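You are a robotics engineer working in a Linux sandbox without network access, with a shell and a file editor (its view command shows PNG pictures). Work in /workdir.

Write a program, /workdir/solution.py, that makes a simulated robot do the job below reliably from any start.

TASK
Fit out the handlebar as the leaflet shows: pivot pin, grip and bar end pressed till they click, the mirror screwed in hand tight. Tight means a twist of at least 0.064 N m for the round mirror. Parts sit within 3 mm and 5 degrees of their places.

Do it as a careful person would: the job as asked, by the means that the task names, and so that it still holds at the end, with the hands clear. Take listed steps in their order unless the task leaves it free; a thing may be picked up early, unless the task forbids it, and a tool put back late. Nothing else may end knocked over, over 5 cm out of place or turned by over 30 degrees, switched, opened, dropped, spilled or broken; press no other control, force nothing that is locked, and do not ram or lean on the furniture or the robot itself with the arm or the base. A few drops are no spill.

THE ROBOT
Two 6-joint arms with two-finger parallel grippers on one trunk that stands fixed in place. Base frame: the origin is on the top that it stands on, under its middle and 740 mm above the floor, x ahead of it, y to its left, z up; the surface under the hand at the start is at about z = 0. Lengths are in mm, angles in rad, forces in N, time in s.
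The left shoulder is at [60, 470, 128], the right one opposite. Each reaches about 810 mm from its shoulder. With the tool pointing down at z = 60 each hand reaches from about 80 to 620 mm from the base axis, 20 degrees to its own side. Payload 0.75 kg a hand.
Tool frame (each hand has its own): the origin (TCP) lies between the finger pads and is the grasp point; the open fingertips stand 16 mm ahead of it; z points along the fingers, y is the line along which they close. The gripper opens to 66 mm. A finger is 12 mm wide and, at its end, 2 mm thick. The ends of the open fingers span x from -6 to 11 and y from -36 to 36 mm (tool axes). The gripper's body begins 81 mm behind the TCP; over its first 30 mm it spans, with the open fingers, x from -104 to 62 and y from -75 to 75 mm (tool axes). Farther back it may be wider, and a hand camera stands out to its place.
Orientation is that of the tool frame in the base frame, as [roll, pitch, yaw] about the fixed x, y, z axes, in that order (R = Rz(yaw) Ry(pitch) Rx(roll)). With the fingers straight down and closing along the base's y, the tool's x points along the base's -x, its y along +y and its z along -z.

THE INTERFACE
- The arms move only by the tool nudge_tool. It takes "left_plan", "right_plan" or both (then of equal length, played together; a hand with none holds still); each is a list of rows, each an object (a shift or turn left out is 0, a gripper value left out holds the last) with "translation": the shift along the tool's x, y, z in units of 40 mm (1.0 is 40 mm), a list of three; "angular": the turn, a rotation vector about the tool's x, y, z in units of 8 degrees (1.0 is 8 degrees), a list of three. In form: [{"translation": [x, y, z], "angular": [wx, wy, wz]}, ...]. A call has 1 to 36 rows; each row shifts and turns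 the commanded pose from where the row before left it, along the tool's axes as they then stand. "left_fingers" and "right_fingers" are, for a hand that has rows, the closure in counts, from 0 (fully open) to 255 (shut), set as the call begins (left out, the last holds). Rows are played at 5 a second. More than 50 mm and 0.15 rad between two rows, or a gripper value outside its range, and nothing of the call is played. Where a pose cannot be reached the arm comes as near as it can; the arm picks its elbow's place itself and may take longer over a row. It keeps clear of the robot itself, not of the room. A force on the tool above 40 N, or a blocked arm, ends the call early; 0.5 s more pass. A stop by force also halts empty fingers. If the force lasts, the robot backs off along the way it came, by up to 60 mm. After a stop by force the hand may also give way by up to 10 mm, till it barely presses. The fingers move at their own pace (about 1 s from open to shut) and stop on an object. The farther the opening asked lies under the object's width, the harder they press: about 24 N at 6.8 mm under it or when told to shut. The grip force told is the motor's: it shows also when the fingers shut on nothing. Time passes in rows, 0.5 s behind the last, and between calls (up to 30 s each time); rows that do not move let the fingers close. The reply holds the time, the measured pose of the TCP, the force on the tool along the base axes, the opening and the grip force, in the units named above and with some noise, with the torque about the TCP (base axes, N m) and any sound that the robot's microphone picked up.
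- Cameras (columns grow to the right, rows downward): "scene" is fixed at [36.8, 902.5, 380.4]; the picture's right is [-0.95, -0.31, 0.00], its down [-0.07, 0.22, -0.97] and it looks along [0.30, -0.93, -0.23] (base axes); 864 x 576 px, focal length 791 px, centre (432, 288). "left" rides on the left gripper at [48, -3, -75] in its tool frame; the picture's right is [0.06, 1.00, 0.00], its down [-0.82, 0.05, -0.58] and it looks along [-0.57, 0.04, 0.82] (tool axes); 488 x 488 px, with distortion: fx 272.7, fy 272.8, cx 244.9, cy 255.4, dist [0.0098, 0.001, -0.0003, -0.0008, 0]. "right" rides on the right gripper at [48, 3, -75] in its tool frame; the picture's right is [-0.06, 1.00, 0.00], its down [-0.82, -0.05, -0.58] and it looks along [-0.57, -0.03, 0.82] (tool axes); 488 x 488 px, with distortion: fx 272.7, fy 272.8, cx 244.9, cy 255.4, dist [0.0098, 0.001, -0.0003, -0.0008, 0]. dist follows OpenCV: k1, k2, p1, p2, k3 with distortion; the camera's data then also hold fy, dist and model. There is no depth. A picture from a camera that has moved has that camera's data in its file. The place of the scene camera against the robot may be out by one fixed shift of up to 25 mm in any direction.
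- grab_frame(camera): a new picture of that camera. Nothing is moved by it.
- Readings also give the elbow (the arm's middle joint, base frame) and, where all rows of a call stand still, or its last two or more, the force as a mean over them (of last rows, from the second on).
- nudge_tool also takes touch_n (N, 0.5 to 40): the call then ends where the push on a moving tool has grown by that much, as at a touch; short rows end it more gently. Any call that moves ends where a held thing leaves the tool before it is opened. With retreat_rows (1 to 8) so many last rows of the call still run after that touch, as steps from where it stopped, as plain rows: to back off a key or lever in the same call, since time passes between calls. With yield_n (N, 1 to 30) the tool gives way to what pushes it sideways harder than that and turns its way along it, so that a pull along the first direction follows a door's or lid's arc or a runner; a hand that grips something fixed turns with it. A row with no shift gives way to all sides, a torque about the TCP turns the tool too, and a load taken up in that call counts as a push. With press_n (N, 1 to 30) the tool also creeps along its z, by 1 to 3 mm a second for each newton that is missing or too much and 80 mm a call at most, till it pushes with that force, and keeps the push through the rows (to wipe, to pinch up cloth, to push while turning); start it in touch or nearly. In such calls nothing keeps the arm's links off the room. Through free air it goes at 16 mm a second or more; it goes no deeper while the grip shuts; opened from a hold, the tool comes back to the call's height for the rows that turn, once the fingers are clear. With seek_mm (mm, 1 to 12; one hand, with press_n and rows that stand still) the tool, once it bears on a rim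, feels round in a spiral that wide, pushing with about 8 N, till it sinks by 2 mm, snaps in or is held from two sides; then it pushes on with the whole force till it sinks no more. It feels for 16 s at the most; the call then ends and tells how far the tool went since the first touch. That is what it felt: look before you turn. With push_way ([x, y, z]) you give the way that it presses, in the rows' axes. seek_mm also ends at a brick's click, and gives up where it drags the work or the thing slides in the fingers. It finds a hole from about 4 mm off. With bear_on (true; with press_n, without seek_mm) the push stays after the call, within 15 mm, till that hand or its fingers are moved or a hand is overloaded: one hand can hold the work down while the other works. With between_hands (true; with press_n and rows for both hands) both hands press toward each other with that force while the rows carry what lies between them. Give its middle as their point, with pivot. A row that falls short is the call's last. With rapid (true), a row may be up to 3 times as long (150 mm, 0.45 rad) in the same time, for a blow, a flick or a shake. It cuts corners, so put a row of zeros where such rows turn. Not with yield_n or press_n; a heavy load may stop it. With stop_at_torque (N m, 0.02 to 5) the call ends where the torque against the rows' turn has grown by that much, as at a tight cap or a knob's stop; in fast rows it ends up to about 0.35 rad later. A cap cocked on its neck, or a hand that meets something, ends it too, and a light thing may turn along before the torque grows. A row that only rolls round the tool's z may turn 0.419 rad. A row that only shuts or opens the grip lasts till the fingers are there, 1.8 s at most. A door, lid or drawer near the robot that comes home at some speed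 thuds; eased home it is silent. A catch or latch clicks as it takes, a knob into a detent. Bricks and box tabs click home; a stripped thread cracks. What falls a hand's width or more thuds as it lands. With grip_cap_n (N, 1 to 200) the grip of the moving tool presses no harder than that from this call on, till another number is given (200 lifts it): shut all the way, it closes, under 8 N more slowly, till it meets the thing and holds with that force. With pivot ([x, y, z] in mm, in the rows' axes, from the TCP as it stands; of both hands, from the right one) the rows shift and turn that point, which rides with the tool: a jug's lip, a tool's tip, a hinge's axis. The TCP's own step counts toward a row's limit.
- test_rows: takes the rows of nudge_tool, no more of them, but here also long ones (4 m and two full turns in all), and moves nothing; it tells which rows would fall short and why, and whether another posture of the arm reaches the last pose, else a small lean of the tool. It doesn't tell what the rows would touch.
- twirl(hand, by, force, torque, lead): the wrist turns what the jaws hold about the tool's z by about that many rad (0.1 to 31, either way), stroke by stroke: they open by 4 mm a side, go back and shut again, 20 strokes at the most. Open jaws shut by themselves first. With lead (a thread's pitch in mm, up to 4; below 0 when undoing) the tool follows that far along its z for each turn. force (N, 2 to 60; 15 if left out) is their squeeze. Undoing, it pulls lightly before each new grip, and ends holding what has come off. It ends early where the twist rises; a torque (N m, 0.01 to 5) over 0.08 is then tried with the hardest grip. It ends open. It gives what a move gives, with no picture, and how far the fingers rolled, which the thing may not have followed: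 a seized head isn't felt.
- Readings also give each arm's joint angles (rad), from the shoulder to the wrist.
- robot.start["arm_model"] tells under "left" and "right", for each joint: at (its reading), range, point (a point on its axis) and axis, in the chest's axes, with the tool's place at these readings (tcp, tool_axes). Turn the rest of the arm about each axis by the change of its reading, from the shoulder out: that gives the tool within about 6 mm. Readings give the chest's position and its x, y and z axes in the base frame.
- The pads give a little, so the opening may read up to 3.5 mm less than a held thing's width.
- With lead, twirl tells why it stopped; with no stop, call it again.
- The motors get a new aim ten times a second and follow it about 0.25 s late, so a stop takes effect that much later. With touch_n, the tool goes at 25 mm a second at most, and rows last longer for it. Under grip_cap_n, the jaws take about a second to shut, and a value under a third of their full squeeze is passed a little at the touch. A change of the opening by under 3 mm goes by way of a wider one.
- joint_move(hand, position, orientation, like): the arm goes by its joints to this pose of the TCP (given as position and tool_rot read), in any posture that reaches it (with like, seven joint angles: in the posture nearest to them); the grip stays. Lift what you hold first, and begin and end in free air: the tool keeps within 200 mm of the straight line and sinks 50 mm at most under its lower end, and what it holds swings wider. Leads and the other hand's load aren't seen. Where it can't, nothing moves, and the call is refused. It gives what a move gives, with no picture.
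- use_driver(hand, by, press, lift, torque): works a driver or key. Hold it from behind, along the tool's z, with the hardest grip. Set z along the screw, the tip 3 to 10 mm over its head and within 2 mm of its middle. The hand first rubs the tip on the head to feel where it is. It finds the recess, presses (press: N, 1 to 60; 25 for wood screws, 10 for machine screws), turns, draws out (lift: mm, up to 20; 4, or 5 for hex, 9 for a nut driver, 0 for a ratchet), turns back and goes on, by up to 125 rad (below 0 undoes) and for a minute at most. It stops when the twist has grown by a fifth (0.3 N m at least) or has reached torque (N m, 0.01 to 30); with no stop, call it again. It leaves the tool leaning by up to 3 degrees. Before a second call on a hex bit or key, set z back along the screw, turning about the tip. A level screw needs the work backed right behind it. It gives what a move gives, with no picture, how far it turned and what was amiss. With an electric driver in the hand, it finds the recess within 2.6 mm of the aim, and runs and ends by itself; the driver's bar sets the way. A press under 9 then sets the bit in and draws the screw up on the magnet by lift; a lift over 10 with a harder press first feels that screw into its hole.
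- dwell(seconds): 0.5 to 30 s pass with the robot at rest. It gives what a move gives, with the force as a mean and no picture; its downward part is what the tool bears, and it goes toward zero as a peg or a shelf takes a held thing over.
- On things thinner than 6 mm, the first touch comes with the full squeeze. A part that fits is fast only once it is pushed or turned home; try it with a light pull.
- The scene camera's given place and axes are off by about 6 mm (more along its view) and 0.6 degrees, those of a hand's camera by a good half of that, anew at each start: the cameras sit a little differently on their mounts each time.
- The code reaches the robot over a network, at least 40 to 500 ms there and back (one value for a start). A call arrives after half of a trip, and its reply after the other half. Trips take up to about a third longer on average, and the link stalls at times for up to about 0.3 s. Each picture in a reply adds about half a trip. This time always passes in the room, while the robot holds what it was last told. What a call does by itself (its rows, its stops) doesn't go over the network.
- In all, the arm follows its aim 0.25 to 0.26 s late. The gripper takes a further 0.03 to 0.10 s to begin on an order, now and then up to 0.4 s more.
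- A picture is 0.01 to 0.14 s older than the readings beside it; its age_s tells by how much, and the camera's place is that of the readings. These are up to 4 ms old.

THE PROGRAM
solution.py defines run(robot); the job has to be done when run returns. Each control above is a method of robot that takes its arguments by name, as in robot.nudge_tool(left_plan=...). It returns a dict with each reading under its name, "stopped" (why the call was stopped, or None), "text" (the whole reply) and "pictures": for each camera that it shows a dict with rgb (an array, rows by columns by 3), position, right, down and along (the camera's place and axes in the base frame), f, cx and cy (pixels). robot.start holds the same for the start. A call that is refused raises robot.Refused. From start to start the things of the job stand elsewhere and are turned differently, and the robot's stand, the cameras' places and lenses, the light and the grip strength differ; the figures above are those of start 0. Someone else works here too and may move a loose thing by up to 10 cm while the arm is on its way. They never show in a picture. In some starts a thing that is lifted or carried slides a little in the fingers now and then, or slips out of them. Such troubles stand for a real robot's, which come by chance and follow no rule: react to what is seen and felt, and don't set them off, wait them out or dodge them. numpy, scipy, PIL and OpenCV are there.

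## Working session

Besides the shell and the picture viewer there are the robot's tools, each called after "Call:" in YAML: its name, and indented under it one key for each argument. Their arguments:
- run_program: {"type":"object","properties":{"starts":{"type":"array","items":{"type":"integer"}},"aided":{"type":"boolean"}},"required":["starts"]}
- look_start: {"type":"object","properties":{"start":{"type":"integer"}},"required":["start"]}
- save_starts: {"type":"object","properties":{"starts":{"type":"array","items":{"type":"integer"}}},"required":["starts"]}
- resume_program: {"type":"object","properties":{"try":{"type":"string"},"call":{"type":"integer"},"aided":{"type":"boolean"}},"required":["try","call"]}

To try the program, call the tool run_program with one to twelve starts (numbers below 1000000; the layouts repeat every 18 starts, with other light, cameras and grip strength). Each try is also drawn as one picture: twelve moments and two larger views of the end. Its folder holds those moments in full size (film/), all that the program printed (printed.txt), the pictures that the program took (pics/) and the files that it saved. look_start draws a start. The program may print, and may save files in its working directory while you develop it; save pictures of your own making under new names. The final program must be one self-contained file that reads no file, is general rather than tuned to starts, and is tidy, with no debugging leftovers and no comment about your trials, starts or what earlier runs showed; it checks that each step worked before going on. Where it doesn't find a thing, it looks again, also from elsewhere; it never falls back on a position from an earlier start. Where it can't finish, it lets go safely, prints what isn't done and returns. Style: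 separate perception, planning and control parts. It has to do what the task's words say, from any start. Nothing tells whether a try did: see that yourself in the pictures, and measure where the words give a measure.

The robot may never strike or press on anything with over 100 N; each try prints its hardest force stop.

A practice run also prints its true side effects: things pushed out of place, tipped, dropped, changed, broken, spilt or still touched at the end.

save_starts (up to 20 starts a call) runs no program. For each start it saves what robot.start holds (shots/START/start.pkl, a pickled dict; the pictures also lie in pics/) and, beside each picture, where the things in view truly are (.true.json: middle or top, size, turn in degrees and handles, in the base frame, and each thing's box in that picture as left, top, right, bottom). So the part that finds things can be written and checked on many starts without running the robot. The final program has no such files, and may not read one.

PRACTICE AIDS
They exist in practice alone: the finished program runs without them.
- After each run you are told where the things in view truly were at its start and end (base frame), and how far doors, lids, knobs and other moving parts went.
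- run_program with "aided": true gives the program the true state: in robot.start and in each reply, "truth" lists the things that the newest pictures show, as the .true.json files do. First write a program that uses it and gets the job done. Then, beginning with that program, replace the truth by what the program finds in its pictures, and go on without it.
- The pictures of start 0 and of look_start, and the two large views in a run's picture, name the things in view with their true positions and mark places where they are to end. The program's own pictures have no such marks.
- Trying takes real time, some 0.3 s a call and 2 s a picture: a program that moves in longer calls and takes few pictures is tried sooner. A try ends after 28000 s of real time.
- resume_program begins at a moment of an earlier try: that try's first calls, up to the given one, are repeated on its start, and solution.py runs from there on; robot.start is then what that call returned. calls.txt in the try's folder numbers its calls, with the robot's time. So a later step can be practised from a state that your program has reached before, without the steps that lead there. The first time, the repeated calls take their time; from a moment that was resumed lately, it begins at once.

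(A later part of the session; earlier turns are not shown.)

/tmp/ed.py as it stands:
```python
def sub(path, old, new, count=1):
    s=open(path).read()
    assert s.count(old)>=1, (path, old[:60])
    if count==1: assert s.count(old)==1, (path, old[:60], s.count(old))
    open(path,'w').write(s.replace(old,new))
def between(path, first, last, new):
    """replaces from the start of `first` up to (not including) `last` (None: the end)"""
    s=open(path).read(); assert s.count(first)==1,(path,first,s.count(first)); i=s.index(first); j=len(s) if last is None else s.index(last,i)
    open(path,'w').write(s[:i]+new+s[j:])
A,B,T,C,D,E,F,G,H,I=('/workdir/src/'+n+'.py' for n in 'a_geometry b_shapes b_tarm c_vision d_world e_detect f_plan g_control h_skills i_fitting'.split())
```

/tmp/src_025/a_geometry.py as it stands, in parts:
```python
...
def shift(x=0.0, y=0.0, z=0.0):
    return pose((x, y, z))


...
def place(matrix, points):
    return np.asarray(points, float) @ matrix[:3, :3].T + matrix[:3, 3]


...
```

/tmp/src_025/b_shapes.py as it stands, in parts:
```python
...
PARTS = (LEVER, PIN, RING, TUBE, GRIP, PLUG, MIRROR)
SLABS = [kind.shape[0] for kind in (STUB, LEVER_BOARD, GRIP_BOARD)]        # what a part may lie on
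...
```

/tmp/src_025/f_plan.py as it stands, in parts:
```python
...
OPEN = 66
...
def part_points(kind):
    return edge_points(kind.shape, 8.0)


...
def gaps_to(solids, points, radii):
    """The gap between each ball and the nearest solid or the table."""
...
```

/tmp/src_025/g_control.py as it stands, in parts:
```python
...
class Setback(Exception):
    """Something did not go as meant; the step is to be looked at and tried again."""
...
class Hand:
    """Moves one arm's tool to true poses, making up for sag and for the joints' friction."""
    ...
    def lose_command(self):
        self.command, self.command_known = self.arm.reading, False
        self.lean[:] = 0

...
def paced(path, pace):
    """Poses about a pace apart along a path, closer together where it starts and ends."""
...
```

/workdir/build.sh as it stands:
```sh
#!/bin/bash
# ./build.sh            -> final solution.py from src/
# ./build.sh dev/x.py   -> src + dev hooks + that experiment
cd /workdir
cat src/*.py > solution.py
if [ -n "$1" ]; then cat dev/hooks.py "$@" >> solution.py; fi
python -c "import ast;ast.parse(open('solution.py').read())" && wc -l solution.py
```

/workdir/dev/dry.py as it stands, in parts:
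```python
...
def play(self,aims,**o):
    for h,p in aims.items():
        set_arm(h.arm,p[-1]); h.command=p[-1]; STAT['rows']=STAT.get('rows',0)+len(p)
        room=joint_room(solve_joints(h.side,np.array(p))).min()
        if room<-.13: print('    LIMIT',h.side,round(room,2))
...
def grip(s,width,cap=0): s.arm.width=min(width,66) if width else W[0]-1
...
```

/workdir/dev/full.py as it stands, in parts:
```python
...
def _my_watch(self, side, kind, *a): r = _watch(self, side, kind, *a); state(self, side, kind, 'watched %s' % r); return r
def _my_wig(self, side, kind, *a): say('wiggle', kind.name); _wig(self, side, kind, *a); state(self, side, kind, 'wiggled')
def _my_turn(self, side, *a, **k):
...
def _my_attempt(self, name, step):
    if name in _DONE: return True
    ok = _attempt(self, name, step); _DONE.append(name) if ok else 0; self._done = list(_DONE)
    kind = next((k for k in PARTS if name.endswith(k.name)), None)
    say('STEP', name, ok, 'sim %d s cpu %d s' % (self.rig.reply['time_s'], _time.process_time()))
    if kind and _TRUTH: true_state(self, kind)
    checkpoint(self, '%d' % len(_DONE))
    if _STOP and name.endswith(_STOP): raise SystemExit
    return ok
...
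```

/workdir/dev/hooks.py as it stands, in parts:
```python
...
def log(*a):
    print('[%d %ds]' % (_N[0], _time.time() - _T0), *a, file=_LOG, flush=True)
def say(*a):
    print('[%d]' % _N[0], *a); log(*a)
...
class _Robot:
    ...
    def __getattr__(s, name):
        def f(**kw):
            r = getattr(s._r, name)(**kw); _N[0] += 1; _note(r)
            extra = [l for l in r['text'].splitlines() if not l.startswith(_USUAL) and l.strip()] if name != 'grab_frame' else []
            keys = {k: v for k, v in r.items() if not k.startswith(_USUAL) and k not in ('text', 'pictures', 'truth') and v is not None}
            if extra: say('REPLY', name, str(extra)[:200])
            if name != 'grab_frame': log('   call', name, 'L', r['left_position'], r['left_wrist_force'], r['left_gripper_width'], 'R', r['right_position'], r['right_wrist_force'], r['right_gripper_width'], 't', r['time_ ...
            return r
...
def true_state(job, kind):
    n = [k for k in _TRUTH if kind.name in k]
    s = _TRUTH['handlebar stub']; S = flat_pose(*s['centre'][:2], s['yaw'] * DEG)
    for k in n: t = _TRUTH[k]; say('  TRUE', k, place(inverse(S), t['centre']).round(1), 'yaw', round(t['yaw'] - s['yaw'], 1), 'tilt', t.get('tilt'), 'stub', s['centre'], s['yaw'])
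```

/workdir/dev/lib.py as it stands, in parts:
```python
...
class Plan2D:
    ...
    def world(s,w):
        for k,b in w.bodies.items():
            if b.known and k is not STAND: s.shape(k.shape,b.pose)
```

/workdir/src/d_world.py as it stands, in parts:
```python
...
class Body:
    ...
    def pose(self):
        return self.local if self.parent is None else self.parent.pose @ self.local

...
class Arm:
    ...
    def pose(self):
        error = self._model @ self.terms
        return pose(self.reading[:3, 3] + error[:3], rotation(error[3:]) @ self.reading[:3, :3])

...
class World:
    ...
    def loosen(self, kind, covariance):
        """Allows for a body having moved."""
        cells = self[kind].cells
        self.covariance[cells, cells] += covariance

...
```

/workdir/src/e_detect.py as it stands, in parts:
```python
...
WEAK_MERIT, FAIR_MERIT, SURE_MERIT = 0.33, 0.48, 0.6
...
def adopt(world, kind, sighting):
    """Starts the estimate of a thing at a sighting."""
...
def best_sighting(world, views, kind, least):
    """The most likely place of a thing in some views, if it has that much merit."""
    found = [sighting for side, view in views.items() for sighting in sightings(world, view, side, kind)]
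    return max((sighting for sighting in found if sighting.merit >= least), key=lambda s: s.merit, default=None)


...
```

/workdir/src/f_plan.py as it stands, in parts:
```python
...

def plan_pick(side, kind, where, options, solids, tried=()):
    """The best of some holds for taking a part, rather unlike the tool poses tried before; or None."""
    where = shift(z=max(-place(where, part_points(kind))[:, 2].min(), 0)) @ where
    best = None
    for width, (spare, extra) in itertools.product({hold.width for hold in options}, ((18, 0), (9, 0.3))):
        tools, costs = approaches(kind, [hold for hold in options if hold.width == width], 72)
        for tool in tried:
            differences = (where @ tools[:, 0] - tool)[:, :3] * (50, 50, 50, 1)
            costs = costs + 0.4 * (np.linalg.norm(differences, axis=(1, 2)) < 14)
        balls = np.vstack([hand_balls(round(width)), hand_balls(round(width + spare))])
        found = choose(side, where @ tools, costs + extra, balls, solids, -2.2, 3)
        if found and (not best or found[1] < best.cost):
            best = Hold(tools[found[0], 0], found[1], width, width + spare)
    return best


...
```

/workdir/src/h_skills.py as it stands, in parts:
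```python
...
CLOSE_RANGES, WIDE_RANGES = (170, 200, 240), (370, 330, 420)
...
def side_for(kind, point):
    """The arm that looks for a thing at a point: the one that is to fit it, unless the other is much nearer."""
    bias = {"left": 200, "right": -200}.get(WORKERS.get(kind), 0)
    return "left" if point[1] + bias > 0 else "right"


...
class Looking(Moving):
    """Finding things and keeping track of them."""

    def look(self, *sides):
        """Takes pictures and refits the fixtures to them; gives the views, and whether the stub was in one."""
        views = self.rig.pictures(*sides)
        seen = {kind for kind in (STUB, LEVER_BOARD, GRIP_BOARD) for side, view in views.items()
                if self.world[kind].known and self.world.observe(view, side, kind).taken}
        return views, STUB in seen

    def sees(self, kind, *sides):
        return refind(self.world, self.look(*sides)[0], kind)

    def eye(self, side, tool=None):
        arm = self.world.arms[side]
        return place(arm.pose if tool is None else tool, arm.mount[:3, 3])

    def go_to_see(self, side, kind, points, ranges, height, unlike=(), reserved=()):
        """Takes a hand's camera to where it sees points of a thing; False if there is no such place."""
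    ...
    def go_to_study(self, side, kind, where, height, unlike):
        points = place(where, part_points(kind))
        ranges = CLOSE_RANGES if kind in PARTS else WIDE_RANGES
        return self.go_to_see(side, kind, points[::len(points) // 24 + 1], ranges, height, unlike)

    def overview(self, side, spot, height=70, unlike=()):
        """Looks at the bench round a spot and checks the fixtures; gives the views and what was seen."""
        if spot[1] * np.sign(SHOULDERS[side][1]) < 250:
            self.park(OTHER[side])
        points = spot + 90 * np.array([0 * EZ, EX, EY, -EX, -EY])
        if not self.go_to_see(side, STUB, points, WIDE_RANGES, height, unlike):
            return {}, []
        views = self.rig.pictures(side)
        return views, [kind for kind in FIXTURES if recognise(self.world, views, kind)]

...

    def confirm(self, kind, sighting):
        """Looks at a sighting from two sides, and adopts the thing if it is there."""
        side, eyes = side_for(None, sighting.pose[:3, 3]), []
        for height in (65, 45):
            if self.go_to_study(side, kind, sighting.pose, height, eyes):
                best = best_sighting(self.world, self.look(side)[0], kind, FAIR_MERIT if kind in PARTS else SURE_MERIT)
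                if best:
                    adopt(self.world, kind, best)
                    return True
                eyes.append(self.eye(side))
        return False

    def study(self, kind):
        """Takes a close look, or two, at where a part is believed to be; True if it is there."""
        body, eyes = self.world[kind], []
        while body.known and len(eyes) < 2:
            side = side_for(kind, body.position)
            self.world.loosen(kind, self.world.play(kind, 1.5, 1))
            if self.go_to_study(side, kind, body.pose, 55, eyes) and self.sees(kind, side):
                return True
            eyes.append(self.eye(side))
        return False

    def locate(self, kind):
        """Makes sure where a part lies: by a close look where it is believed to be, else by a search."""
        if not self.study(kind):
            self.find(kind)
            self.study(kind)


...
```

```bash
cd /workdir; grep -n "def gaps_to" -A22 src/f_plan.py; grep -n "def part_points" -A8 src/f_plan.py; sed -n 161,169p src/b_shapes.py; grep -n "go_to_study" -r src dev/*.py | grep -v old_
```

```text
45:def gaps_to(solids, points, radii):
46-    """The gap between each ball and the nearest solid or the table."""
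47-    gaps = np.minimum(points[:, 2] - radii, FAR)
48-    for shape, where in solids:
49-        low, high = np.min([piece.low for piece in shape], 0), np.max([piece.high for piece in shape], 0)
50-        local = place(inverse(where), points)
51-        near = np.flatnonzero(np.maximum(low - local, local - high).max(axis=1) - radii < gaps)
52-        local = local[near]
53-        for piece in shape if len(near) else ():
54-            bound = np.linalg.norm(local - np.clip(local, piece.low, piece.high), axis=1)
55-            close = bound - radii[near] < gaps[near]
56-            if piece.paint and close.any():
57-                depth, index = piece.depth(local[close]), near[close]
58-                distance = np.where(depth > 0, np.maximum(depth, bound[close]), depth)
59-                gaps[index] = np.minimum(gaps[index], distance - radii[index])
60-    return gaps
61-
62-
63-def clearances(side, tools, balls, solids):
64-    """The least gap between an arm and the solids at each of many tool poses."""
65-    links = posture(side, solve_joints(side, tools))
66-    hand = balls[:, :3] @ tools[:, :3, :3].transpose(0, 2, 1) + tools[:, None, :3, 3]
67-    forearm = np.linspace(links.elbow, links.wrist, 7, axis=1)[:, :-1]
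36:def part_points(kind):
37-    return edge_points(kind.shape, 8.0)
38-
39-
40-def with_part(balls, kind, in_hand):
41-    points = place(in_hand, part_points(kind))
42-    return np.vstack([balls, np.c_[points, np.zeros(len(points))]])
43-
44-
MIRROR = Kind("mirror", mirror_shape(), shift(*BOSS - 10 * EZ), EZ)
PARTS = (LEVER, PIN, RING, TUBE, GRIP, PLUG, MIRROR)
SLABS = [kind.shape[0] for kind in (STUB, LEVER_BOARD, GRIP_BOARD)]        # what a part may lie on

HOLDERS = {RING: (GRIP_BOARD, shift(-60, -95, 30)), TUBE: (GRIP_BOARD, shift(-0.5, -20, 31)),
           GRIP: (GRIP_BOARD, shift(-1, 65, 35)), PLUG: (GRIP_BOARD, shift(42, -95, 29)),
           MIRROR: (LEVER_BOARD, shift(0, 85.3, 12))}


src/h_skills.py:101:    def go_to_study(self, side, kind, where, height, unlike):
src/h_skills.py:162:            if self.go_to_study(side, kind, sighting.pose, height, eyes):
src/h_skills.py:176:            if self.go_to_study(side, kind, body.pose, 55, eyes) and self.sees(kind, side):
```

```bash
cd /workdir; python - <<'EOF'
exec(open('/tmp/ed.py').read())
sub(F,'''def plan_pick(side, kind, where, options, solids, tried=()):
    """The best of some holds for taking a part, rather unlike the tool poses tried before; or None."""
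    where = shift(z=max(-place(where, part_points(kind))[:, 2].min(), 0)) @ where
    best = None
''','''def unsunk(kind, where, solids):
    """A part's pose, raised as far as it is believed to lie inside the mat or a board."""
    slabs, points = [([piece], at) for shape, at in solids for piece in shape if piece in SLABS], part_points(kind)
    for _ in range(3):
        where = shift(z=max(-gaps_to(slabs, place(where, points), np.zeros(len(points))).min(), 0)) @ where
    return where


def plan_pick(side, kind, where, options, solids, tried=()):
    """The best of some holds for taking a part, rather unlike the tool poses tried before; or None."""
    where, best = unsunk(kind, where, solids), None
''')
sub(H,'''    """Finding things and keeping track of them."""

''','''    """Finding things and keeping track of them."""

    def __init__(self, robot):
        super().__init__(robot)
        self.eyes = {kind: [] for kind in self.world.bodies}    # the places from which each thing has been studied

''')
between(H,'''    def go_to_study(self''','''    def overview(self''','''    def go_to_study(self, side, kind, where, height):
        """Takes a hand's camera close to a thing, from another side than the last times."""
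        points = place(where, part_points(kind))
        ranges = CLOSE_RANGES if kind in PARTS else WIDE_RANGES
        there = self.go_to_see(side, kind, points[::len(points) // 24 + 1], ranges, height, self.eyes[kind][-2:])
        self.eyes[kind].append(self.eye(side))
        return there

''')
between(H,'''    def confirm(self''','''    def locate(self''','''    def confirm(self, kind, sighting):
        """Looks at a sighting from two sides, and adopts the thing if it is there."""
        side = side_for(None, sighting.pose[:3, 3])
        for height in (65, 45):
            if self.go_to_study(side, kind, sighting.pose, height):
                best = best_sighting(self.world, self.look(side)[0], kind, FAIR_MERIT if kind in PARTS else SURE_MERIT)
                if best:
                    adopt(self.world, kind, best)
                    return True
        return False

    def study(self, kind):
        """Takes a close look, or two, at where a part is believed to be; True if it is there."""
        body = self.world[kind]
        for _ in range(2 * body.known):
            side = side_for(kind, body.position)
            self.world.loosen(kind, self.world.play(kind, 1.5, 1))
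            if self.go_to_study(side, kind, body.pose, 55) and self.sees(kind, side):
                return True
        return False

''')
p='/workdir/dev/hooks.py'; s=open(p).read()
s=s.replace("if extra: say('REPLY'","if extra: log('REPLY'").replace("for k in n: t = _TRUTH[k]; say('  TRUE'","for k in n: t = _TRUTH[k]; log('  TRUE'"); open(p,'w').write(s)
p='/workdir/dev/full.py'; s=open(p).read()
s=s.replace("say('wiggle'","log('wiggle'").replace("say('STEP'","log('STEP'"); open(p,'w').write(s)
EOF
cat > dev/drops.py <<'EOF'

# dev only: lets go of some parts on the way, once each, to practise the recovery
_PLAN = {}
_travel = Hand.travel
def _my_travel(self, path):
    w = self.rig.world
    if not _PLAN:
        seed = int(abs(self.rig.robot.start['right_position'][0] * 1e3 + self.rig.robot.start['left_position'][1] * 77 + int(self.rig.robot.start['pictures']['left']['rgb'].sum())))
        r = np.random.default_rng(seed)
        _PLAN.update({k: None for k in PARTS})
        for i in r.permutation(7)[:_DROPS]: _PLAN[PARTS[i]] = r.choice([0, 0, r.uniform(.05, .95), r.uniform(.05, .95)])
        log('DROP PLAN', {k.name: v for k, v in _PLAN.items()})
    for k in PARTS:
        if w[k].parent is self.arm and _PLAN[k] is not None:
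            share, _PLAN[k] = _PLAN[k], None
            if share: p = paced([self.pose, *path], 10); _travel(self, p[:int(share * len(p)) + 1])
            say('DROP', k.name, 'share %.2f at' % share, w[k].pose[:3, 3].round())
            self.grip(min(self.arm.width + 12, OPEN)); self.grip(0); self.lose_command()
            raise Setback('let go on purpose')
    _travel(self, path)
Hand.travel = _my_travel
_DROPS = 3
EOF
./build.sh dev/full.py dev/drops.py; cd dev; time OMP_NUM_THREADS=1 python dry.py 0 4 2>&1 | tail -5 | cut -c1-250
```

```text
2860 solution.py
START 0 The handlebar is fitted out.
     slide->[281. -42. -39.] slide->[249. -39. -78.] lever[l x74 lean 0 cost 1.3 open 26 fit lean 0 obs 236 el 40 az -83] pin[l x2 lean 0 cost 0.2 open 31 fit lean 0 obs 211 el 41 az 60] 49s {'rows': 1663}
START 4 The handlebar is fitted out.
     slide->[267. -10. -94.] lever[l x64 lean 22 cost 0.3 open 26 fit lean 9 obs 241 el 16 az -29] pin[l x1 lean 0 cost 0.2 open 31 fit lean 0 obs 169 el 32 az -68] 54s {'rows': 1451}
real	1m43.851s
user	1m39.571s
sys	0m4.230s
```

Call:
run_program:
  starts: [48,49,50,51,52,53,55,58,59,61,62,63]
  aided: true

```text
start 48: the program ran to its end; ended at 1531 s after 725 calls; force stops 0; side effects: none; picture: runs/028_start48/film.png
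truly, at the start (base frame, mm): handlebar stub middle [350.0, -8.0, 57.0], turned 95.0 degrees; brake lever middle [255.0, 261.0, 15.0], turned -24.0 degrees; blue thrust ring middle [178.0, -352.0, 30.0], turned -42.0 degrees; throttle tube middle [265.0, -394.0, 31.0], turned -60.0 degrees; pivot pin middle [175.0, 131.0, 17.0], turned -22.0 degrees; hand grip middle [347.0, -375.0, 35.0], turned 111.0 degrees; red bar end middle [200.0, -452.0, 29.0], turned 102.0 degrees; round mirror middle [387.0, 295.0, 95.0], turned -92.0 degrees; grip board middle [284.0, -390.0, 12.0], turned -78.0 degrees; lever board middle [301.0, 298.0, 17.0], turned -92.0 degrees; teal t-shirt middle [465.0, 742.0, 38.0], its own corners (two of the hem, then the upper outer ends) [[337.0, 791.0, 6.0], [407.0, 634.0, 6.0], [484.0, 661.0, 18.0], [428.0, 795.0, 5.0]], the middle of its top edge [508.0, 660.0, 8.0], 13% lying open; washing basket middle [343.0, 734.0, 43.0], turned -90.0 degrees; teal t-shirt middle [213.0, 732.0, 40.0], its own corners (two of the hem, then the upper outer ends) [[278.0, 752.0, 6.0], [266.0, 762.0, 6.0], [298.0, 727.0, 5.0], [249.0, 847.0, 44.0]], the middle of its top edge [165.0, 764.0, 80.0], 12% lying open
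truly, at the end (base frame, mm): handlebar stub middle [269.0, -9.0, 57.0], turned -93.0 degrees; brake lever middle [318.0, -12.0, 83.0], turned -94.0 degrees; blue thrust ring middle [270.0, 15.0, 85.0], turned -3.0 degrees; throttle tube middle [267.0, -47.0, 85.0], turned -3.0 degrees; pivot pin middle [309.0, 61.0, 90.0], turned 54.0 degrees; hand grip middle [267.0, -52.0, 85.0], turned -3.0 degrees; red bar end middle [264.0, -109.0, 85.0], turned -3.0 degrees; round mirror middle [272.0, 65.0, 185.0], turned 96.0 degrees; grip board middle [284.0, -390.0, 12.0], turned -78.0 degrees; lever board middle [301.0, 298.0, 17.0], turned -92.0 degrees; teal t-shirt middle [213.0, 732.0, 40.0], its own corners (two of the hem, then the upper outer ends) [[278.0, 752.0, 6.0], [266.0, 762.0, 6.0], [298.0, 727.0, 5.0], [249.0, 847.0, 44.0]], the middle of its top edge [165.0, 764.0, 80.0], 12% lying open; washing basket middle [343.0, 734.0, 43.0], turned -90.0 degrees
[87] DROP brake lever share 0.00 at [177. 278.  49.]
fit the brake lever: let go on purpose
[425] DROP hand grip share 0.94 at [ 250. -195.   84.]
fit the hand grip: let go on purpose
[507] DROP bar end share 0.84 at [ 261. -194.  109.]
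fit the bar end: let go on purpose
The handlebar is fitted out.

start 49: the program ran to its end; ended at 1186 s after 650 calls; force stops 0; side effects: none; picture: runs/028_start49/film.png
truly, at the start (base frame, mm): handlebar stub middle [297.0, -26.0, 57.0], turned -136.0 degrees; brake lever middle [198.0, 349.0, 14.0], turned 67.0 degrees; blue thrust ring middle [181.0, -261.0, 30.0], turned -52.0 degrees; throttle tube middle [259.0, -317.0, 31.0], turned -70.0 degrees; pivot pin middle [355.0, 140.0, 17.0], turned -8.0 degrees; hand grip middle [344.0, -312.0, 35.0], turned 101.0 degrees; red bar end middle [186.0, -363.0, 29.0], turned 93.0 degrees; round mirror middle [374.0, 311.0, 95.0], turned -81.0 degrees; grip board middle [279.0, -316.0, 12.0], turned -87.0 degrees; lever board middle [289.0, 299.0, 17.0], turned -81.0 degrees; teal t-shirt middle [465.0, 742.0, 38.0], its own corners (two of the hem, then the upper outer ends) [[337.0, 791.0, 6.0], [407.0, 634.0, 6.0], [484.0, 661.0, 18.0], [428.0, 795.0, 5.0]], the middle of its top edge [508.0, 660.0, 8.0], 13% lying open; washing basket middle [343.0, 734.0, 43.0], turned -90.0 degrees; teal t-shirt middle [213.0, 732.0, 40.0], its own corners (two of the hem, then the upper outer ends) [[278.0, 752.0, 6.0], [266.0, 762.0, 6.0], [298.0, 727.0, 5.0], [249.0, 847.0, 44.0]], the middle of its top edge [165.0, 764.0, 80.0], 12% lying open
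truly, at the end (base frame, mm): handlebar stub middle [257.0, -10.0, 57.0], turned -87.0 degrees; brake lever middle [307.0, -7.0, 83.0], turned -88.0 degrees; blue thrust ring middle [256.0, 14.0, 85.0], turned -177.0 degrees; throttle tube middle [260.0, -48.0, 85.0], turned -177.0 degrees; pivot pin middle [289.0, 64.0, 90.0], turned 34.0 degrees; hand grip middle [260.0, -53.0, 85.0], turned -180.0 degrees; red bar end middle [263.0, -110.0, 85.0], turned -176.0 degrees; round mirror middle [252.0, 64.0, 185.0], turned 93.0 degrees; lever board middle [289.0, 299.0, 17.0], turned -81.0 degrees; grip board middle [279.0, -316.0, 12.0], turned -87.0 degrees; washing basket middle [343.0, 734.0, 43.0], turned -90.0 degrees
[57] DROP brake lever share 0.30 at [263. 198. 219.]
fit the brake lever: let go on purpose
[219] DROP thrust ring share 0.36 at [ 175. -199.   72.]
fit the thrust ring: let go on purpose
[421] DROP bar end share 0.00 at [ 186. -364.   65.]
fit the bar end: let go on purpose
The handlebar is fitted out.

start 50: the program ran to its end; ended at 1135 s after 604 calls; force stops 0; side effects: none; picture: runs/028_start50/film.png
truly, at the start (base frame, mm): handlebar stub middle [273.0, -34.0, 57.0], turned -140.0 degrees; brake lever middle [190.0, 301.0, 14.0], turned 133.0 degrees; blue thrust ring middle [197.0, -340.0, 30.0], turned -53.0 degrees; throttle tube middle [273.0, -398.0, 31.0], turned -72.0 degrees; pivot pin middle [452.0, 204.0, 26.0], turned 78.0 degrees; hand grip middle [358.0, -396.0, 35.0], turned 99.0 degrees; red bar end middle [199.0, -442.0, 29.0], turned 91.0 degrees; round mirror middle [403.0, 282.0, 95.0], turned -88.0 degrees; grip board middle [293.0, -398.0, 12.0], turned -89.0 degrees; lever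 board middle [317.0, 279.0, 17.0], turned -88.0 degrees; teal t-shirt middle [465.0, 742.0, 38.0], its own corners (two of the hem, then the upper outer ends) [[337.0, 791.0, 6.0], [407.0, 634.0, 6.0], [484.0, 661.0, 18.0], [428.0, 795.0, 5.0]], the middle of its top edge [508.0, 660.0, 8.0], 13% lying open; washing basket middle [343.0, 734.0, 43.0], turned -90.0 degrees; teal t-shirt middle [213.0, 732.0, 40.0], its own corners (two of the hem, then the upper outer ends) [[278.0, 752.0, 6.0], [266.0, 762.0, 6.0], [298.0, 727.0, 5.0], [249.0, 847.0, 44.0]], the middle of its top edge [165.0, 764.0, 80.0], 12% lying open; handlebar leaflet middle [579.0, -122.0, 133.0], turned -91.0 degrees
truly, at the end (base frame, mm): handlebar stub middle [256.0, -10.0, 57.0], turned -89.0 degrees; brake lever middle [306.0, -10.0, 82.0], turned -90.0 degrees; blue thrust ring middle [256.0, 14.0, 85.0], turned 1.0 degrees; throttle tube middle [257.0, -48.0, 85.0], turned 179.0 degrees; pivot pin middle [291.0, 63.0, 90.0], turned 89.0 degrees; hand grip middle [257.0, -53.0, 85.0], turned 179.0 degrees; red bar end middle [257.0, -110.0, 85.0], turned 1.0 degrees; round mirror middle [254.0, 64.0, 185.0], turned 92.0 degrees; grip board middle [293.0, -398.0, 12.0], turned -89.0 degrees; lever board middle [318.0, 279.0, 17.0], turned -88.0 degrees; handlebar leaflet middle [579.0, -122.0, 133.0], turned -91.0 degrees; teal t-shirt middle [213.0, 732.0, 40.0], its own corners (two of the hem, then the upper outer ends) [[278.0, 752.0, 6.0], [266.0, 762.0, 6.0], [298.0, 727.0, 5.0], [249.0, 847.0, 44.0]], the middle of its top edge [165.0, 764.0, 80.0], 12% lying open; washing basket middle [343.0, 734.0, 43.0], turned -90.0 degrees
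[63] DROP brake lever share 0.20 at [286. 238. 140.]
fit the brake lever: let go on purpose
[255] DROP throttle tube share 0.70 at [ 276. -247.   93.]
fit the throttle tube: let go on purpose
[458] DROP mirror share 0.00 at [420. 279.  42.]
fit the mirror: let go on purpose
The handlebar is fitted out.

start 51: the program ran to its end; ended at 1272 s after 609 calls; force stops 0; side effects: none; picture: runs/028_start51/film.png
truly, at the start (base frame, mm): handlebar stub middle [359.0, -52.0, 57.0], turned -32.0 degrees; brake lever middle [392.0, 400.0, 15.0], turned -91.0 degrees; blue thrust ring middle [257.0, -254.0, 30.0], turned -63.0 degrees; throttle tube middle [322.0, -324.0, 31.0], turned -81.0 degrees; pivot pin middle [263.0, 365.0, 26.0], turned 121.0 degrees; hand grip middle [406.0, -336.0, 35.0], turned 90.0 degrees; red bar end middle [242.0, -355.0, 29.0], turned 81.0 degrees; round mirror middle [443.0, 308.0, 95.0], turned -111.0 degrees; grip board middle [342.0, -328.0, 12.0], turned -99.0 degrees; lever board middle [362.0, 339.0, 17.0], turned -111.0 degrees; handlebar leaflet middle [651.0, -53.0, 133.0], turned -92.0 degrees
truly, at the end (base frame, mm): handlebar stub middle [252.0, -20.0, 57.0], turned -87.0 degrees; brake lever middle [301.0, -19.0, 82.0], turned -88.0 degrees; pivot pin middle [285.0, 53.0, 90.0], turned 172.0 degrees; hand grip middle [255.0, -64.0, 85.0], turned -179.0 degrees; red bar end middle [258.0, -120.0, 85.0], turned 8.0 degrees; round mirror middle [248.0, 54.0, 185.0], turned 36.0 degrees; grip board middle [343.0, -328.0, 12.0], turned -99.0 degrees; lever board middle [362.0, 339.0, 17.0], turned -111.0 degrees
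[61] DROP brake lever share 0.00 at [379. 478.  48.]
fit the brake lever: let go on purpose
[143] DROP pivot pin share 0.00 at [264. 368.  61.]
fit the pivot pin: let go on purpose
[218] DROP thrust ring share 0.58 at [ 272. -179.   97.]
fit the thrust ring: let go on purpose
The handlebar is fitted out.

start 52: the program ran to its end; ended at 1370 s after 627 calls; force stops 0; side effects: none; picture: runs/028_start52/film.png
truly, at the start (base frame, mm): handlebar stub middle [234.0, -5.0, 57.0], turned 165.0 degrees; brake lever middle [300.0, 422.0, 15.0], turned 167.0 degrees; blue thrust ring middle [138.0, -237.0, 30.0], turned -42.0 degrees; throttle tube middle [224.0, -278.0, 31.0], turned -60.0 degrees; pivot pin middle [365.0, 231.0, 26.0], turned 126.0 degrees; hand grip middle [307.0, -259.0, 35.0], turned 111.0 degrees; red bar end middle [160.0, -336.0, 29.0], turned 103.0 degrees; round mirror middle [373.0, 310.0, 95.0], turned -100.0 degrees; grip board middle [244.0, -274.0, 12.0], turned -77.0 degrees; lever board middle [288.0, 325.0, 17.0], turned -100.0 degrees; teal t-shirt middle [415.0, 792.0, 38.0], its own corners (two of the hem, then the upper outer ends) [[287.0, 841.0, 6.0], [357.0, 684.0, 6.0], [434.0, 711.0, 18.0], [378.0, 845.0, 5.0]], the middle of its top edge [458.0, 710.0, 8.0], 13% lying open; washing basket middle [293.0, 784.0, 43.0], turned -90.0 degrees
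truly, at the end (base frame, mm): handlebar stub middle [248.0, 13.0, 57.0], turned -83.0 degrees; brake lever middle [297.0, 19.0, 82.0], turned -84.0 degrees; blue thrust ring middle [245.0, 37.0, 85.0], turned -173.0 degrees; throttle tube middle [252.0, -25.0, 85.0], turned 7.0 degrees; pivot pin middle [274.0, 89.0, 90.0], turned 68.0 degrees; hand grip middle [253.0, -29.0, 85.0], turned -173.0 degrees; red bar end middle [260.0, -86.0, 85.0], turned 8.0 degrees; round mirror middle [237.0, 87.0, 185.0], turned 94.0 degrees; lever board middle [287.0, 324.0, 17.0], turned -100.0 degrees; grip board middle [245.0, -274.0, 12.0], turned -77.0 degrees
[94] DROP brake lever share 0.00 at [377. 419.  48.]
fit the brake lever: let go on purpose
[221] DROP thrust ring share 0.00 at [ 145. -239.   65.]
fit the thrust ring: let go on purpose
[313] DROP throttle tube share 0.56 at [ 286. -231.  104.]
fit the throttle tube: let go on purpose
The handlebar is fitted out.

start 53: the program ran to its end; ended at 1135 s after 598 calls; force stops 0; side effects: none; picture: runs/028_start53/film.png
truly, at the start (base frame, mm): handlebar stub middle [233.0, -33.0, 57.0], turned -53.0 degrees; brake lever middle [413.0, 140.0, 11.0], turned -86.0 degrees; blue thrust ring middle [231.0, -294.0, 30.0], turned -55.0 degrees; throttle tube middle [306.0, -354.0, 31.0], turned -73.0 degrees; hand grip middle [391.0, -354.0, 35.0], turned 98.0 degrees; red bar end middle [231.0, -396.0, 29.0], turned 90.0 degrees; round mirror middle [415.0, 307.0, 95.0], turned -89.0 degrees; grip board middle [326.0, -355.0, 12.0], turned -90.0 degrees; lever board middle [329.0, 305.0, 17.0], turned -89.0 degrees; handlebar leaflet middle [599.0, -90.0, 133.0], turned -95.0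 degrees; teal t-shirt middle [465.0, 792.0, 38.0], its own corners (two of the hem, then the upper outer ends) [[337.0, 841.0, 6.0], [407.0, 684.0, 6.0], [484.0, 711.0, 18.0], [428.0, 845.0, 5.0]], the middle of its top edge [508.0, 710.0, 8.0], 13% lying open; washing basket middle [343.0, 784.0, 43.0], turned -90.0 degrees
truly, at the end (base frame, mm): handlebar stub middle [251.0, -10.0, 57.0], turned -87.0 degrees; brake lever middle [301.0, -8.0, 82.0], turned -87.0 degrees; pivot pin middle [283.0, 64.0, 90.0], turned -56.0 degrees; red bar end middle [257.0, -110.0, 85.0], turned 23.0 degrees; round mirror middle [469.0, 564.0, 10.0], turned 148.0 degrees; grip board middle [328.0, -355.0, 12.0], turned -90.0 degrees; lever board middle [329.0, 305.0, 17.0], turned -89.0 degrees
[115] DROP pivot pin share 0.00 at [142. 275.  52.]
fit the pivot pin: let go on purpose
[192] DROP thrust ring share 0.94 at [ 260. -135.   90.]
fit the thrust ring: let go on purpose
fit the hand grip: a move ended early (stopped in row 8 (right hand): the held thing left the tool; the commanded pose is now the measured one)
[468] DROP mirror share 0.88 at [293.  99. 138.]
fit the mirror: let go on purpose
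fit the mirror: no way to take the mirror
fit the mirror: no way to take the mirror
fit the mirror: no way to take the mirror
fit the mirror: no way to take the mirror
fit the mirror: no way to take the mirror
fit the mirror: no way to take the mirror
fit the mirror: no way to take the mirror
Not done: fit the mirror; check the lever

start 55: the program ran to its end; ended at 458 s after 227 calls; force stops 0; side effects: bar pivot is still touched; picture: runs/028_start55/film.png
truly, at the start (base frame, mm): handlebar stub middle [270.0, -20.0, 57.0], turned 126.0 degrees; brake lever middle [154.0, 292.0, 12.0], turned 21.0 degrees; blue thrust ring middle [199.0, -270.0, 30.0], turned -62.0 degrees; throttle tube middle [265.0, -340.0, 31.0], turned -81.0 degrees; pivot pin middle [300.0, 403.0, 26.0], turned 30.0 degrees; hand grip middle [349.0, -351.0, 35.0], turned 90.0 degrees; red bar end middle [185.0, -371.0, 29.0], turned 82.0 degrees; round mirror middle [342.0, 315.0, 95.0], turned -84.0 degrees; grip board middle [285.0, -343.0, 12.0], turned -98.0 degrees; handlebar leaflet middle [556.0, 44.0, 133.0], turned -85.0 degrees; lever board middle [257.0, 305.0, 17.0], turned -84.0 degrees
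truly, at the end (base frame, mm): handlebar stub middle [256.0, -7.0, 57.0], turned -101.0 degrees; brake lever middle [304.0, -16.0, 83.0], turned -101.0 degrees; blue thrust ring middle [199.0, -270.0, 30.0], turned -62.0 degrees; throttle tube middle [265.0, -340.0, 31.0], turned -81.0 degrees; pivot pin middle [335.0, 365.0, 71.0], turned 25.0 degrees; hand grip middle [349.0, -351.0, 35.0], turned 90.0 degrees; red bar end middle [185.0, -371.0, 29.0], turned 82.0 degrees; round mirror middle [342.0, 315.0, 95.0], turned -84.0 degrees; lever board middle [257.0, 305.0, 17.0], turned -84.0 degrees; grip board middle [285.0, -343.0, 12.0], turned -98.0 degrees; handlebar leaflet middle [556.0, 44.0, 133.0], turned -85.0 degrees
[125] DROP pivot pin share 0.19 at [315. 400. 188.]
fit the pivot pin: let go on purpose
fit the pivot pin: the pivot pin cannot be fitted as it is held
fit the pivot pin: the pivot pin cannot be fitted as it is held
fit the pivot pin: the pivot pin cannot be fitted as it is held
fit the pivot pin: the pivot pin cannot be fitted as it is held
fit the pivot pin: the pivot pin cannot be fitted as it is held
fit the pivot pin: the pivot pin cannot be fitted as it is held
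fit the pivot pin: the pivot pin cannot be fitted as it is held
clear the hands: no room to lay the pivot pin down
clear the hands: no room to lay the pivot pin down
clear the hands: no room to lay the pivot pin down
clear the hands: no room to lay the pivot pin down
clear the hands: no room to lay the pivot pin down
clear the hands: no room to lay the pivot pin down
clear the hands: no room to lay the pivot pin down
clear the hands: no room to lay the pivot pin down
Not done: fit the pivot pin; fit the thrust ring; fit the throttle tube; fit the hand grip; fit the bar end; fit the mirror; check the lever; clear the hands

start 58: the program ran to its end; ended at 1194 s after 617 calls; force stops 0; side effects: none; picture: runs/028_start58/film.png
truly, at the start (base frame, mm): handlebar stub middle [275.0, -51.0, 57.0], turned -146.0 degrees; brake lever middle [301.0, 270.0, 22.0], turned -55.0 degrees; blue thrust ring middle [201.0, -306.0, 30.0], turned -49.0 degrees; throttle tube middle [281.0, -358.0, 31.0], turned -67.0 degrees; pivot pin middle [183.0, 99.0, 17.0], turned -53.0 degrees; hand grip middle [366.0, -349.0, 35.0], turned 104.0 degrees; red bar end middle [211.0, -408.0, 29.0], turned 95.0 degrees; round mirror middle [407.0, 269.0, 95.0], turned -101.0 degrees; grip board middle [301.0, -357.0, 12.0], turned -85.0 degrees; lever board middle [323.0, 285.0, 17.0], turned -101.0 degrees; teal t-shirt middle [213.0, 732.0, 40.0], its own corners (two of the hem, then the upper outer ends) [[278.0, 752.0, 6.0], [266.0, 762.0, 6.0], [298.0, 727.0, 5.0], [249.0, 847.0, 44.0]], the middle of its top edge [165.0, 764.0, 80.0], 12% lying open; washing basket middle [343.0, 734.0, 43.0], turned -90.0 degrees; teal t-shirt middle [465.0, 742.0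, 38.0], its own corners (two of the hem, then the upper outer ends) [[337.0, 791.0, 6.0], [407.0, 634.0, 6.0], [484.0, 661.0, 18.0], [428.0, 795.0, 5.0]], the middle of its top edge [508.0, 660.0, 8.0], 13% lying open
truly, at the end (base frame, mm): handlebar stub middle [264.0, -7.0, 57.0], turned -98.0 degrees; brake lever middle [313.0, -15.0, 83.0], turned -99.0 degrees; blue thrust ring middle [268.0, 16.0, 85.0], turned 172.0 degrees; throttle tube middle [259.0, -45.0, 85.0], turned -6.0 degrees; pivot pin middle [310.0, 59.0, 91.0], turned 9.0 degrees; hand grip middle [258.0, -50.0, 85.0], turned -7.0 degrees; red bar end middle [250.0, -106.0, 85.0], turned -8.0 degrees; round mirror middle [274.0, 66.0, 185.0], turned 100.0 degrees; grip board middle [302.0, -356.0, 12.0], turned -85.0 degrees; lever board middle [323.0, 285.0, 17.0], turned -101.0 degrees
[174] DROP thrust ring share 0.00 at [ 213. -305.   67.]
fit the thrust ring: let go on purpose
[261] DROP throttle tube share 0.00 at [ 296. -356.   67.]
fit the throttle tube: let go on purpose
[393] DROP bar end share 0.15 at [ 255. -399.   94.]
fit the bar end: let go on purpose
The handlebar is fitted out.

start 59: the program ran to its end; ended at 2928 s after 1309 calls; force stops 0; side effects: bar end on the floor; picture: runs/028_start59/film.png
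truly, at the start (base frame, mm): handlebar stub middle [378.0, 99.0, 57.0], turned -8.0 degrees; brake lever middle [348.0, 365.0, 24.0], turned 101.0 degrees; blue thrust ring middle [250.0, -280.0, 30.0], turned -33.0 degrees; throttle tube middle [341.0, -308.0, 31.0], turned -52.0 degrees; pivot pin middle [526.0, 302.0, 17.0], turned 145.0 degrees; hand grip middle [420.0, -277.0, 35.0], turned 119.0 degrees; red bar end middle [287.0, -375.0, 29.0], turned 111.0 degrees; round mirror middle [464.0, 312.0, 95.0], turned -90.0 degrees; grip board middle [360.0, -302.0, 12.0], turned -69.0 degrees; lever board middle [378.0, 312.0, 17.0], turned -90.0 degrees; handlebar leaflet middle [675.0, 43.0, 133.0], turned -89.0 degrees
truly, at the end (base frame, mm): handlebar stub middle [247.0, -8.0, 57.0], turned -85.0 degrees; brake lever middle [297.0, -3.0, 83.0], turned -85.0 degrees; pivot pin middle [276.0, 67.0, 90.0], turned -179.0 degrees; hand grip middle [251.0, -51.0, 85.0], turned 5.0 degrees; round mirror middle [464.0, 312.0, 95.0], turned -90.0 degrees; grip board middle [360.0, -302.0, 12.0], turned -69.0 degrees; lever board middle [378.0, 312.0, 17.0], turned -90.0 degrees
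[63] DROP brake lever share 0.15 at [348. 298. 188.]
fit the brake lever: let go on purpose
fit the thrust ring: the thrust ring is not home
[355] DROP hand grip share 0.52 at [ 326. -220.   86.]
fit the hand grip: let go on purpose
[439] DROP bar end share 0.00 at [ 281. -376.   63.]
fit the bar end: let go on purpose
fit the bar end: the bar end was not found
fit the bar end: the bar end was not found
fit the bar end: the bar end was not found
fit the bar end: the bar end was not found
fit the bar end: the bar end was not found
fit the bar end: the bar end was not found
fit the bar end: the bar end was not found
Not done: fit the bar end; fit the mirror; check the lever

start 61: the program ran to its end; ended at 1326 s after 641 calls; force stops 0; side effects: none; picture: runs/028_start61/film.png
truly, at the start (base frame, mm): handlebar stub middle [341.0, 74.0, 57.0], turned 12.0 degrees; brake lever middle [254.0, 338.0, 15.0], turned -98.0 degrees; blue thrust ring middle [278.0, -246.0, 30.0], turned -48.0 degrees; throttle tube middle [359.0, -296.0, 31.0], turned -66.0 degrees; pivot pin middle [506.0, 211.0, 17.0], turned -77.0 degrees; hand grip middle [444.0, -286.0, 35.0], turned 105.0 degrees; red bar end middle [290.0, -347.0, 29.0], turned 97.0 degrees; round mirror middle [455.0, 308.0, 95.0], turned -98.0 degrees; grip board middle [379.0, -295.0, 12.0], turned -83.0 degrees; lever board middle [370.0, 320.0, 17.0], turned -98.0 degrees; handlebar leaflet middle [655.0, 19.0, 133.0], turned -90.0 degrees
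truly, at the end (base frame, mm): handlebar stub middle [242.0, -9.0, 57.0], turned -86.0 degrees; brake lever middle [291.0, -6.0, 83.0], turned -87.0 degrees; pivot pin middle [273.0, 66.0, 90.0], turned -43.0 degrees; hand grip middle [245.0, -52.0, 85.0], turned -178.0 degrees; red bar end middle [249.0, -109.0, 85.0], turned 11.0 degrees; round mirror middle [236.0, 65.0, 185.0], turned 74.0 degrees; lever board middle [371.0, 320.0, 17.0], turned -98.0 degrees; grip board middle [380.0, -294.0, 12.0], turned -83.0 degrees
fit the brake lever: a move ended early (stopped in row 8 (left hand): the held thing left the tool; the commanded pose is now the measured one)
[88] DROP brake lever share 0.00 at [256. 411.  49.]
fit the brake lever: let go on purpose
[266] DROP throttle tube share 0.00 at [ 366. -297.   65.]
fit the throttle tube: let go on purpose
[404] DROP bar end share 0.44 at [ 294. -258.   83.]
fit the bar end: let go on purpose
The handlebar is fitted out.

start 62: the program ran to its end; ended at 742 s after 323 calls; force stops 0; side effects: none; picture: runs/028_start62/film.png
truly, at the start (base frame, mm): handlebar stub middle [321.0, -41.0, 57.0], turned 45.0 degrees; brake lever middle [156.0, 257.0, 6.0], turned -65.0 degrees; blue thrust ring middle [273.0, -289.0, 30.0], turned -59.0 degrees; throttle tube middle [343.0, -355.0, 31.0], turned -78.0 degrees; pivot pin middle [296.0, 122.0, 17.0], turned 130.0 degrees; hand grip middle [427.0, -362.0, 35.0], turned 93.0 degrees; red bar end middle [264.0, -391.0, 29.0], turned 85.0 degrees; round mirror middle [435.0, 292.0, 95.0], turned -89.0 degrees; grip board middle [363.0, -357.0, 12.0], turned -95.0 degrees; lever board middle [349.0, 290.0, 17.0], turned -89.0 degrees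; teal t-shirt middle [263.0, 782.0, 40.0], its own corners (two of the hem, then the upper outer ends) [[328.0, 802.0, 6.0], [316.0, 812.0, 6.0], [348.0, 777.0, 5.0], [299.0, 897.0, 44.0]], the middle of its top edge [215.0, 814.0, 80.0], 12% lying open; washing basket middle [393.0, 784.0, 43.0], turned -90.0 degrees
truly, at the end (base frame, mm): handlebar stub middle [232.0, -14.0, 57.0], turned -74.0 degrees; brake lever middle [277.0, -3.0, 82.0], turned -78.0 degrees; blue thrust ring middle [297.0, -248.0, 27.0], turned 1.0 degrees; throttle tube middle [343.0, -355.0, 31.0], turned 176.0 degrees; pivot pin middle [247.0, 65.0, 90.0], turned -167.0 degrees; hand grip middle [428.0, -362.0, 35.0], turned 176.0 degrees; red bar end middle [265.0, -391.0, 29.0], turned 73.0 degrees; round mirror middle [435.0, 292.0, 95.0], turned -89.0 degrees; grip board middle [363.0, -357.0, 12.0], turned -95.0 degrees; lever board middle [349.0, 290.0, 17.0], turned -89.0 degrees
[169] DROP thrust ring share 0.35 at [ 297. -250.  100.]
fit the thrust ring: let go on purpose
fit the thrust ring: the thrust ring is not where it was
fit the thrust ring: the thrust ring is not where it was
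fit the thrust ring: no way to take the thrust ring
fit the thrust ring: the fingers missed the thrust ring
fit the thrust ring: the thrust ring does not stay put
fit the thrust ring: the fingers missed the thrust ring
fit the thrust ring: the thrust ring is not where it was
Not done: fit the thrust ring; fit the throttle tube; fit the hand grip; fit the bar end; fit the mirror; check the lever

start 63: the program ran to its end; ended at 1745 s after 772 calls; force stops 0; side effects: none; picture: runs/028_start63/film.png
truly, at the start (base frame, mm): handlebar stub middle [424.0, -39.0, 57.0], turned 96.0 degrees; brake lever middle [254.0, 391.0, 14.0], turned -34.0 degrees; blue thrust ring middle [277.0, -287.0, 30.0], turned -58.0 degrees; throttle tube middle [348.0, -351.0, 31.0], turned -76.0 degrees; pivot pin middle [299.0, 28.0, 17.0], turned -50.0 degrees; hand grip middle [433.0, -356.0, 35.0], turned 95.0 degrees; red bar end middle [270.0, -389.0, 29.0], turned 86.0 degrees; round mirror middle [423.0, 316.0, 95.0], turned -100.0 degrees; grip board middle [368.0, -353.0, 12.0], turned -94.0 degrees; lever board middle [339.0, 332.0, 17.0], turned -100.0 degrees; washing basket middle [393.0, 784.0, 43.0], turned -90.0 degrees; teal t-shirt middle [515.0, 792.0, 38.0], its own corners (two of the hem, then the upper outer ends) [[387.0, 841.0, 6.0], [457.0, 684.0, 6.0], [534.0, 711.0, 18.0], [478.0, 845.0, 5.0]], the middle of its top edge [558.0, 710.0, 8.0], 13% lying open; teal t-shirt middle [263.0, 782.0, 40.0], its own corners (two of the hem, then the upper outer ends) [[328.0, 802.0, 6.0], [316.0, 812.0, 6.0], [348.0, 777.0, 5.0], [299.0, 897.0, 44.0]], the middle of its top edge [215.0, 814.0, 80.0], 12% lying open; handlebar leaflet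 middle [631.0, -97.0, 133.0], turned -91.0 degrees
truly, at the end (base frame, mm): handlebar stub middle [219.0, -15.0, 57.0], turned -81.0 degrees; brake lever middle [268.0, -7.0, 83.0], turned -82.0 degrees; blue thrust ring middle [215.0, 9.0, 85.0], turned 9.0 degrees; pivot pin middle [243.0, 62.0, 90.0], turned -61.0 degrees; hand grip middle [226.0, -59.0, 85.0], turned -171.0 degrees; red bar end middle [234.0, -114.0, 85.0], turned -169.0 degrees; round mirror middle [167.0, 2.0, 62.0], turned 101.0 degrees; grip board middle [369.0, -353.0, 12.0], turned -94.0 degrees
fit the thrust ring: the thrust ring is not home
[302] DROP throttle tube share 0.00 at [ 348. -352.   67.]
fit the throttle tube: let go on purpose
[443] DROP bar end share 0.12 at [ 277. -360.   71.]
fit the bar end: let go on purpose
[530] DROP mirror share 0.80 at [248.  75. 184.]
fit the mirror: let go on purpose
fit the mirror: the mirror was not found
fit the mirror: a move ended early (out of reach)
fit the mirror: a move ended early (out of reach)
fit the mirror: the robot refused a move (it found no way there; nothing moved)
fit the mirror: the robot refused a move (it found no way there; nothing moved)
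fit the mirror: the robot refused a move (it found no way there; nothing moved)
fit the mirror: a move ended early (out of reach)
clear the hands: a move ended early (out of reach)
clear the hands: a move ended early (out of reach)
clear the hands: a move ended early (out of reach)
clear the hands: a move ended early (out of reach)
clear the hands: a move ended early (out of reach)
clear the hands: a move ended early (out of reach)
clear the hands: a move ended early (out of reach)
clear the hands: a move ended early (out of reach)
Not done: fit the mirror; check the lever; clear the hands
```

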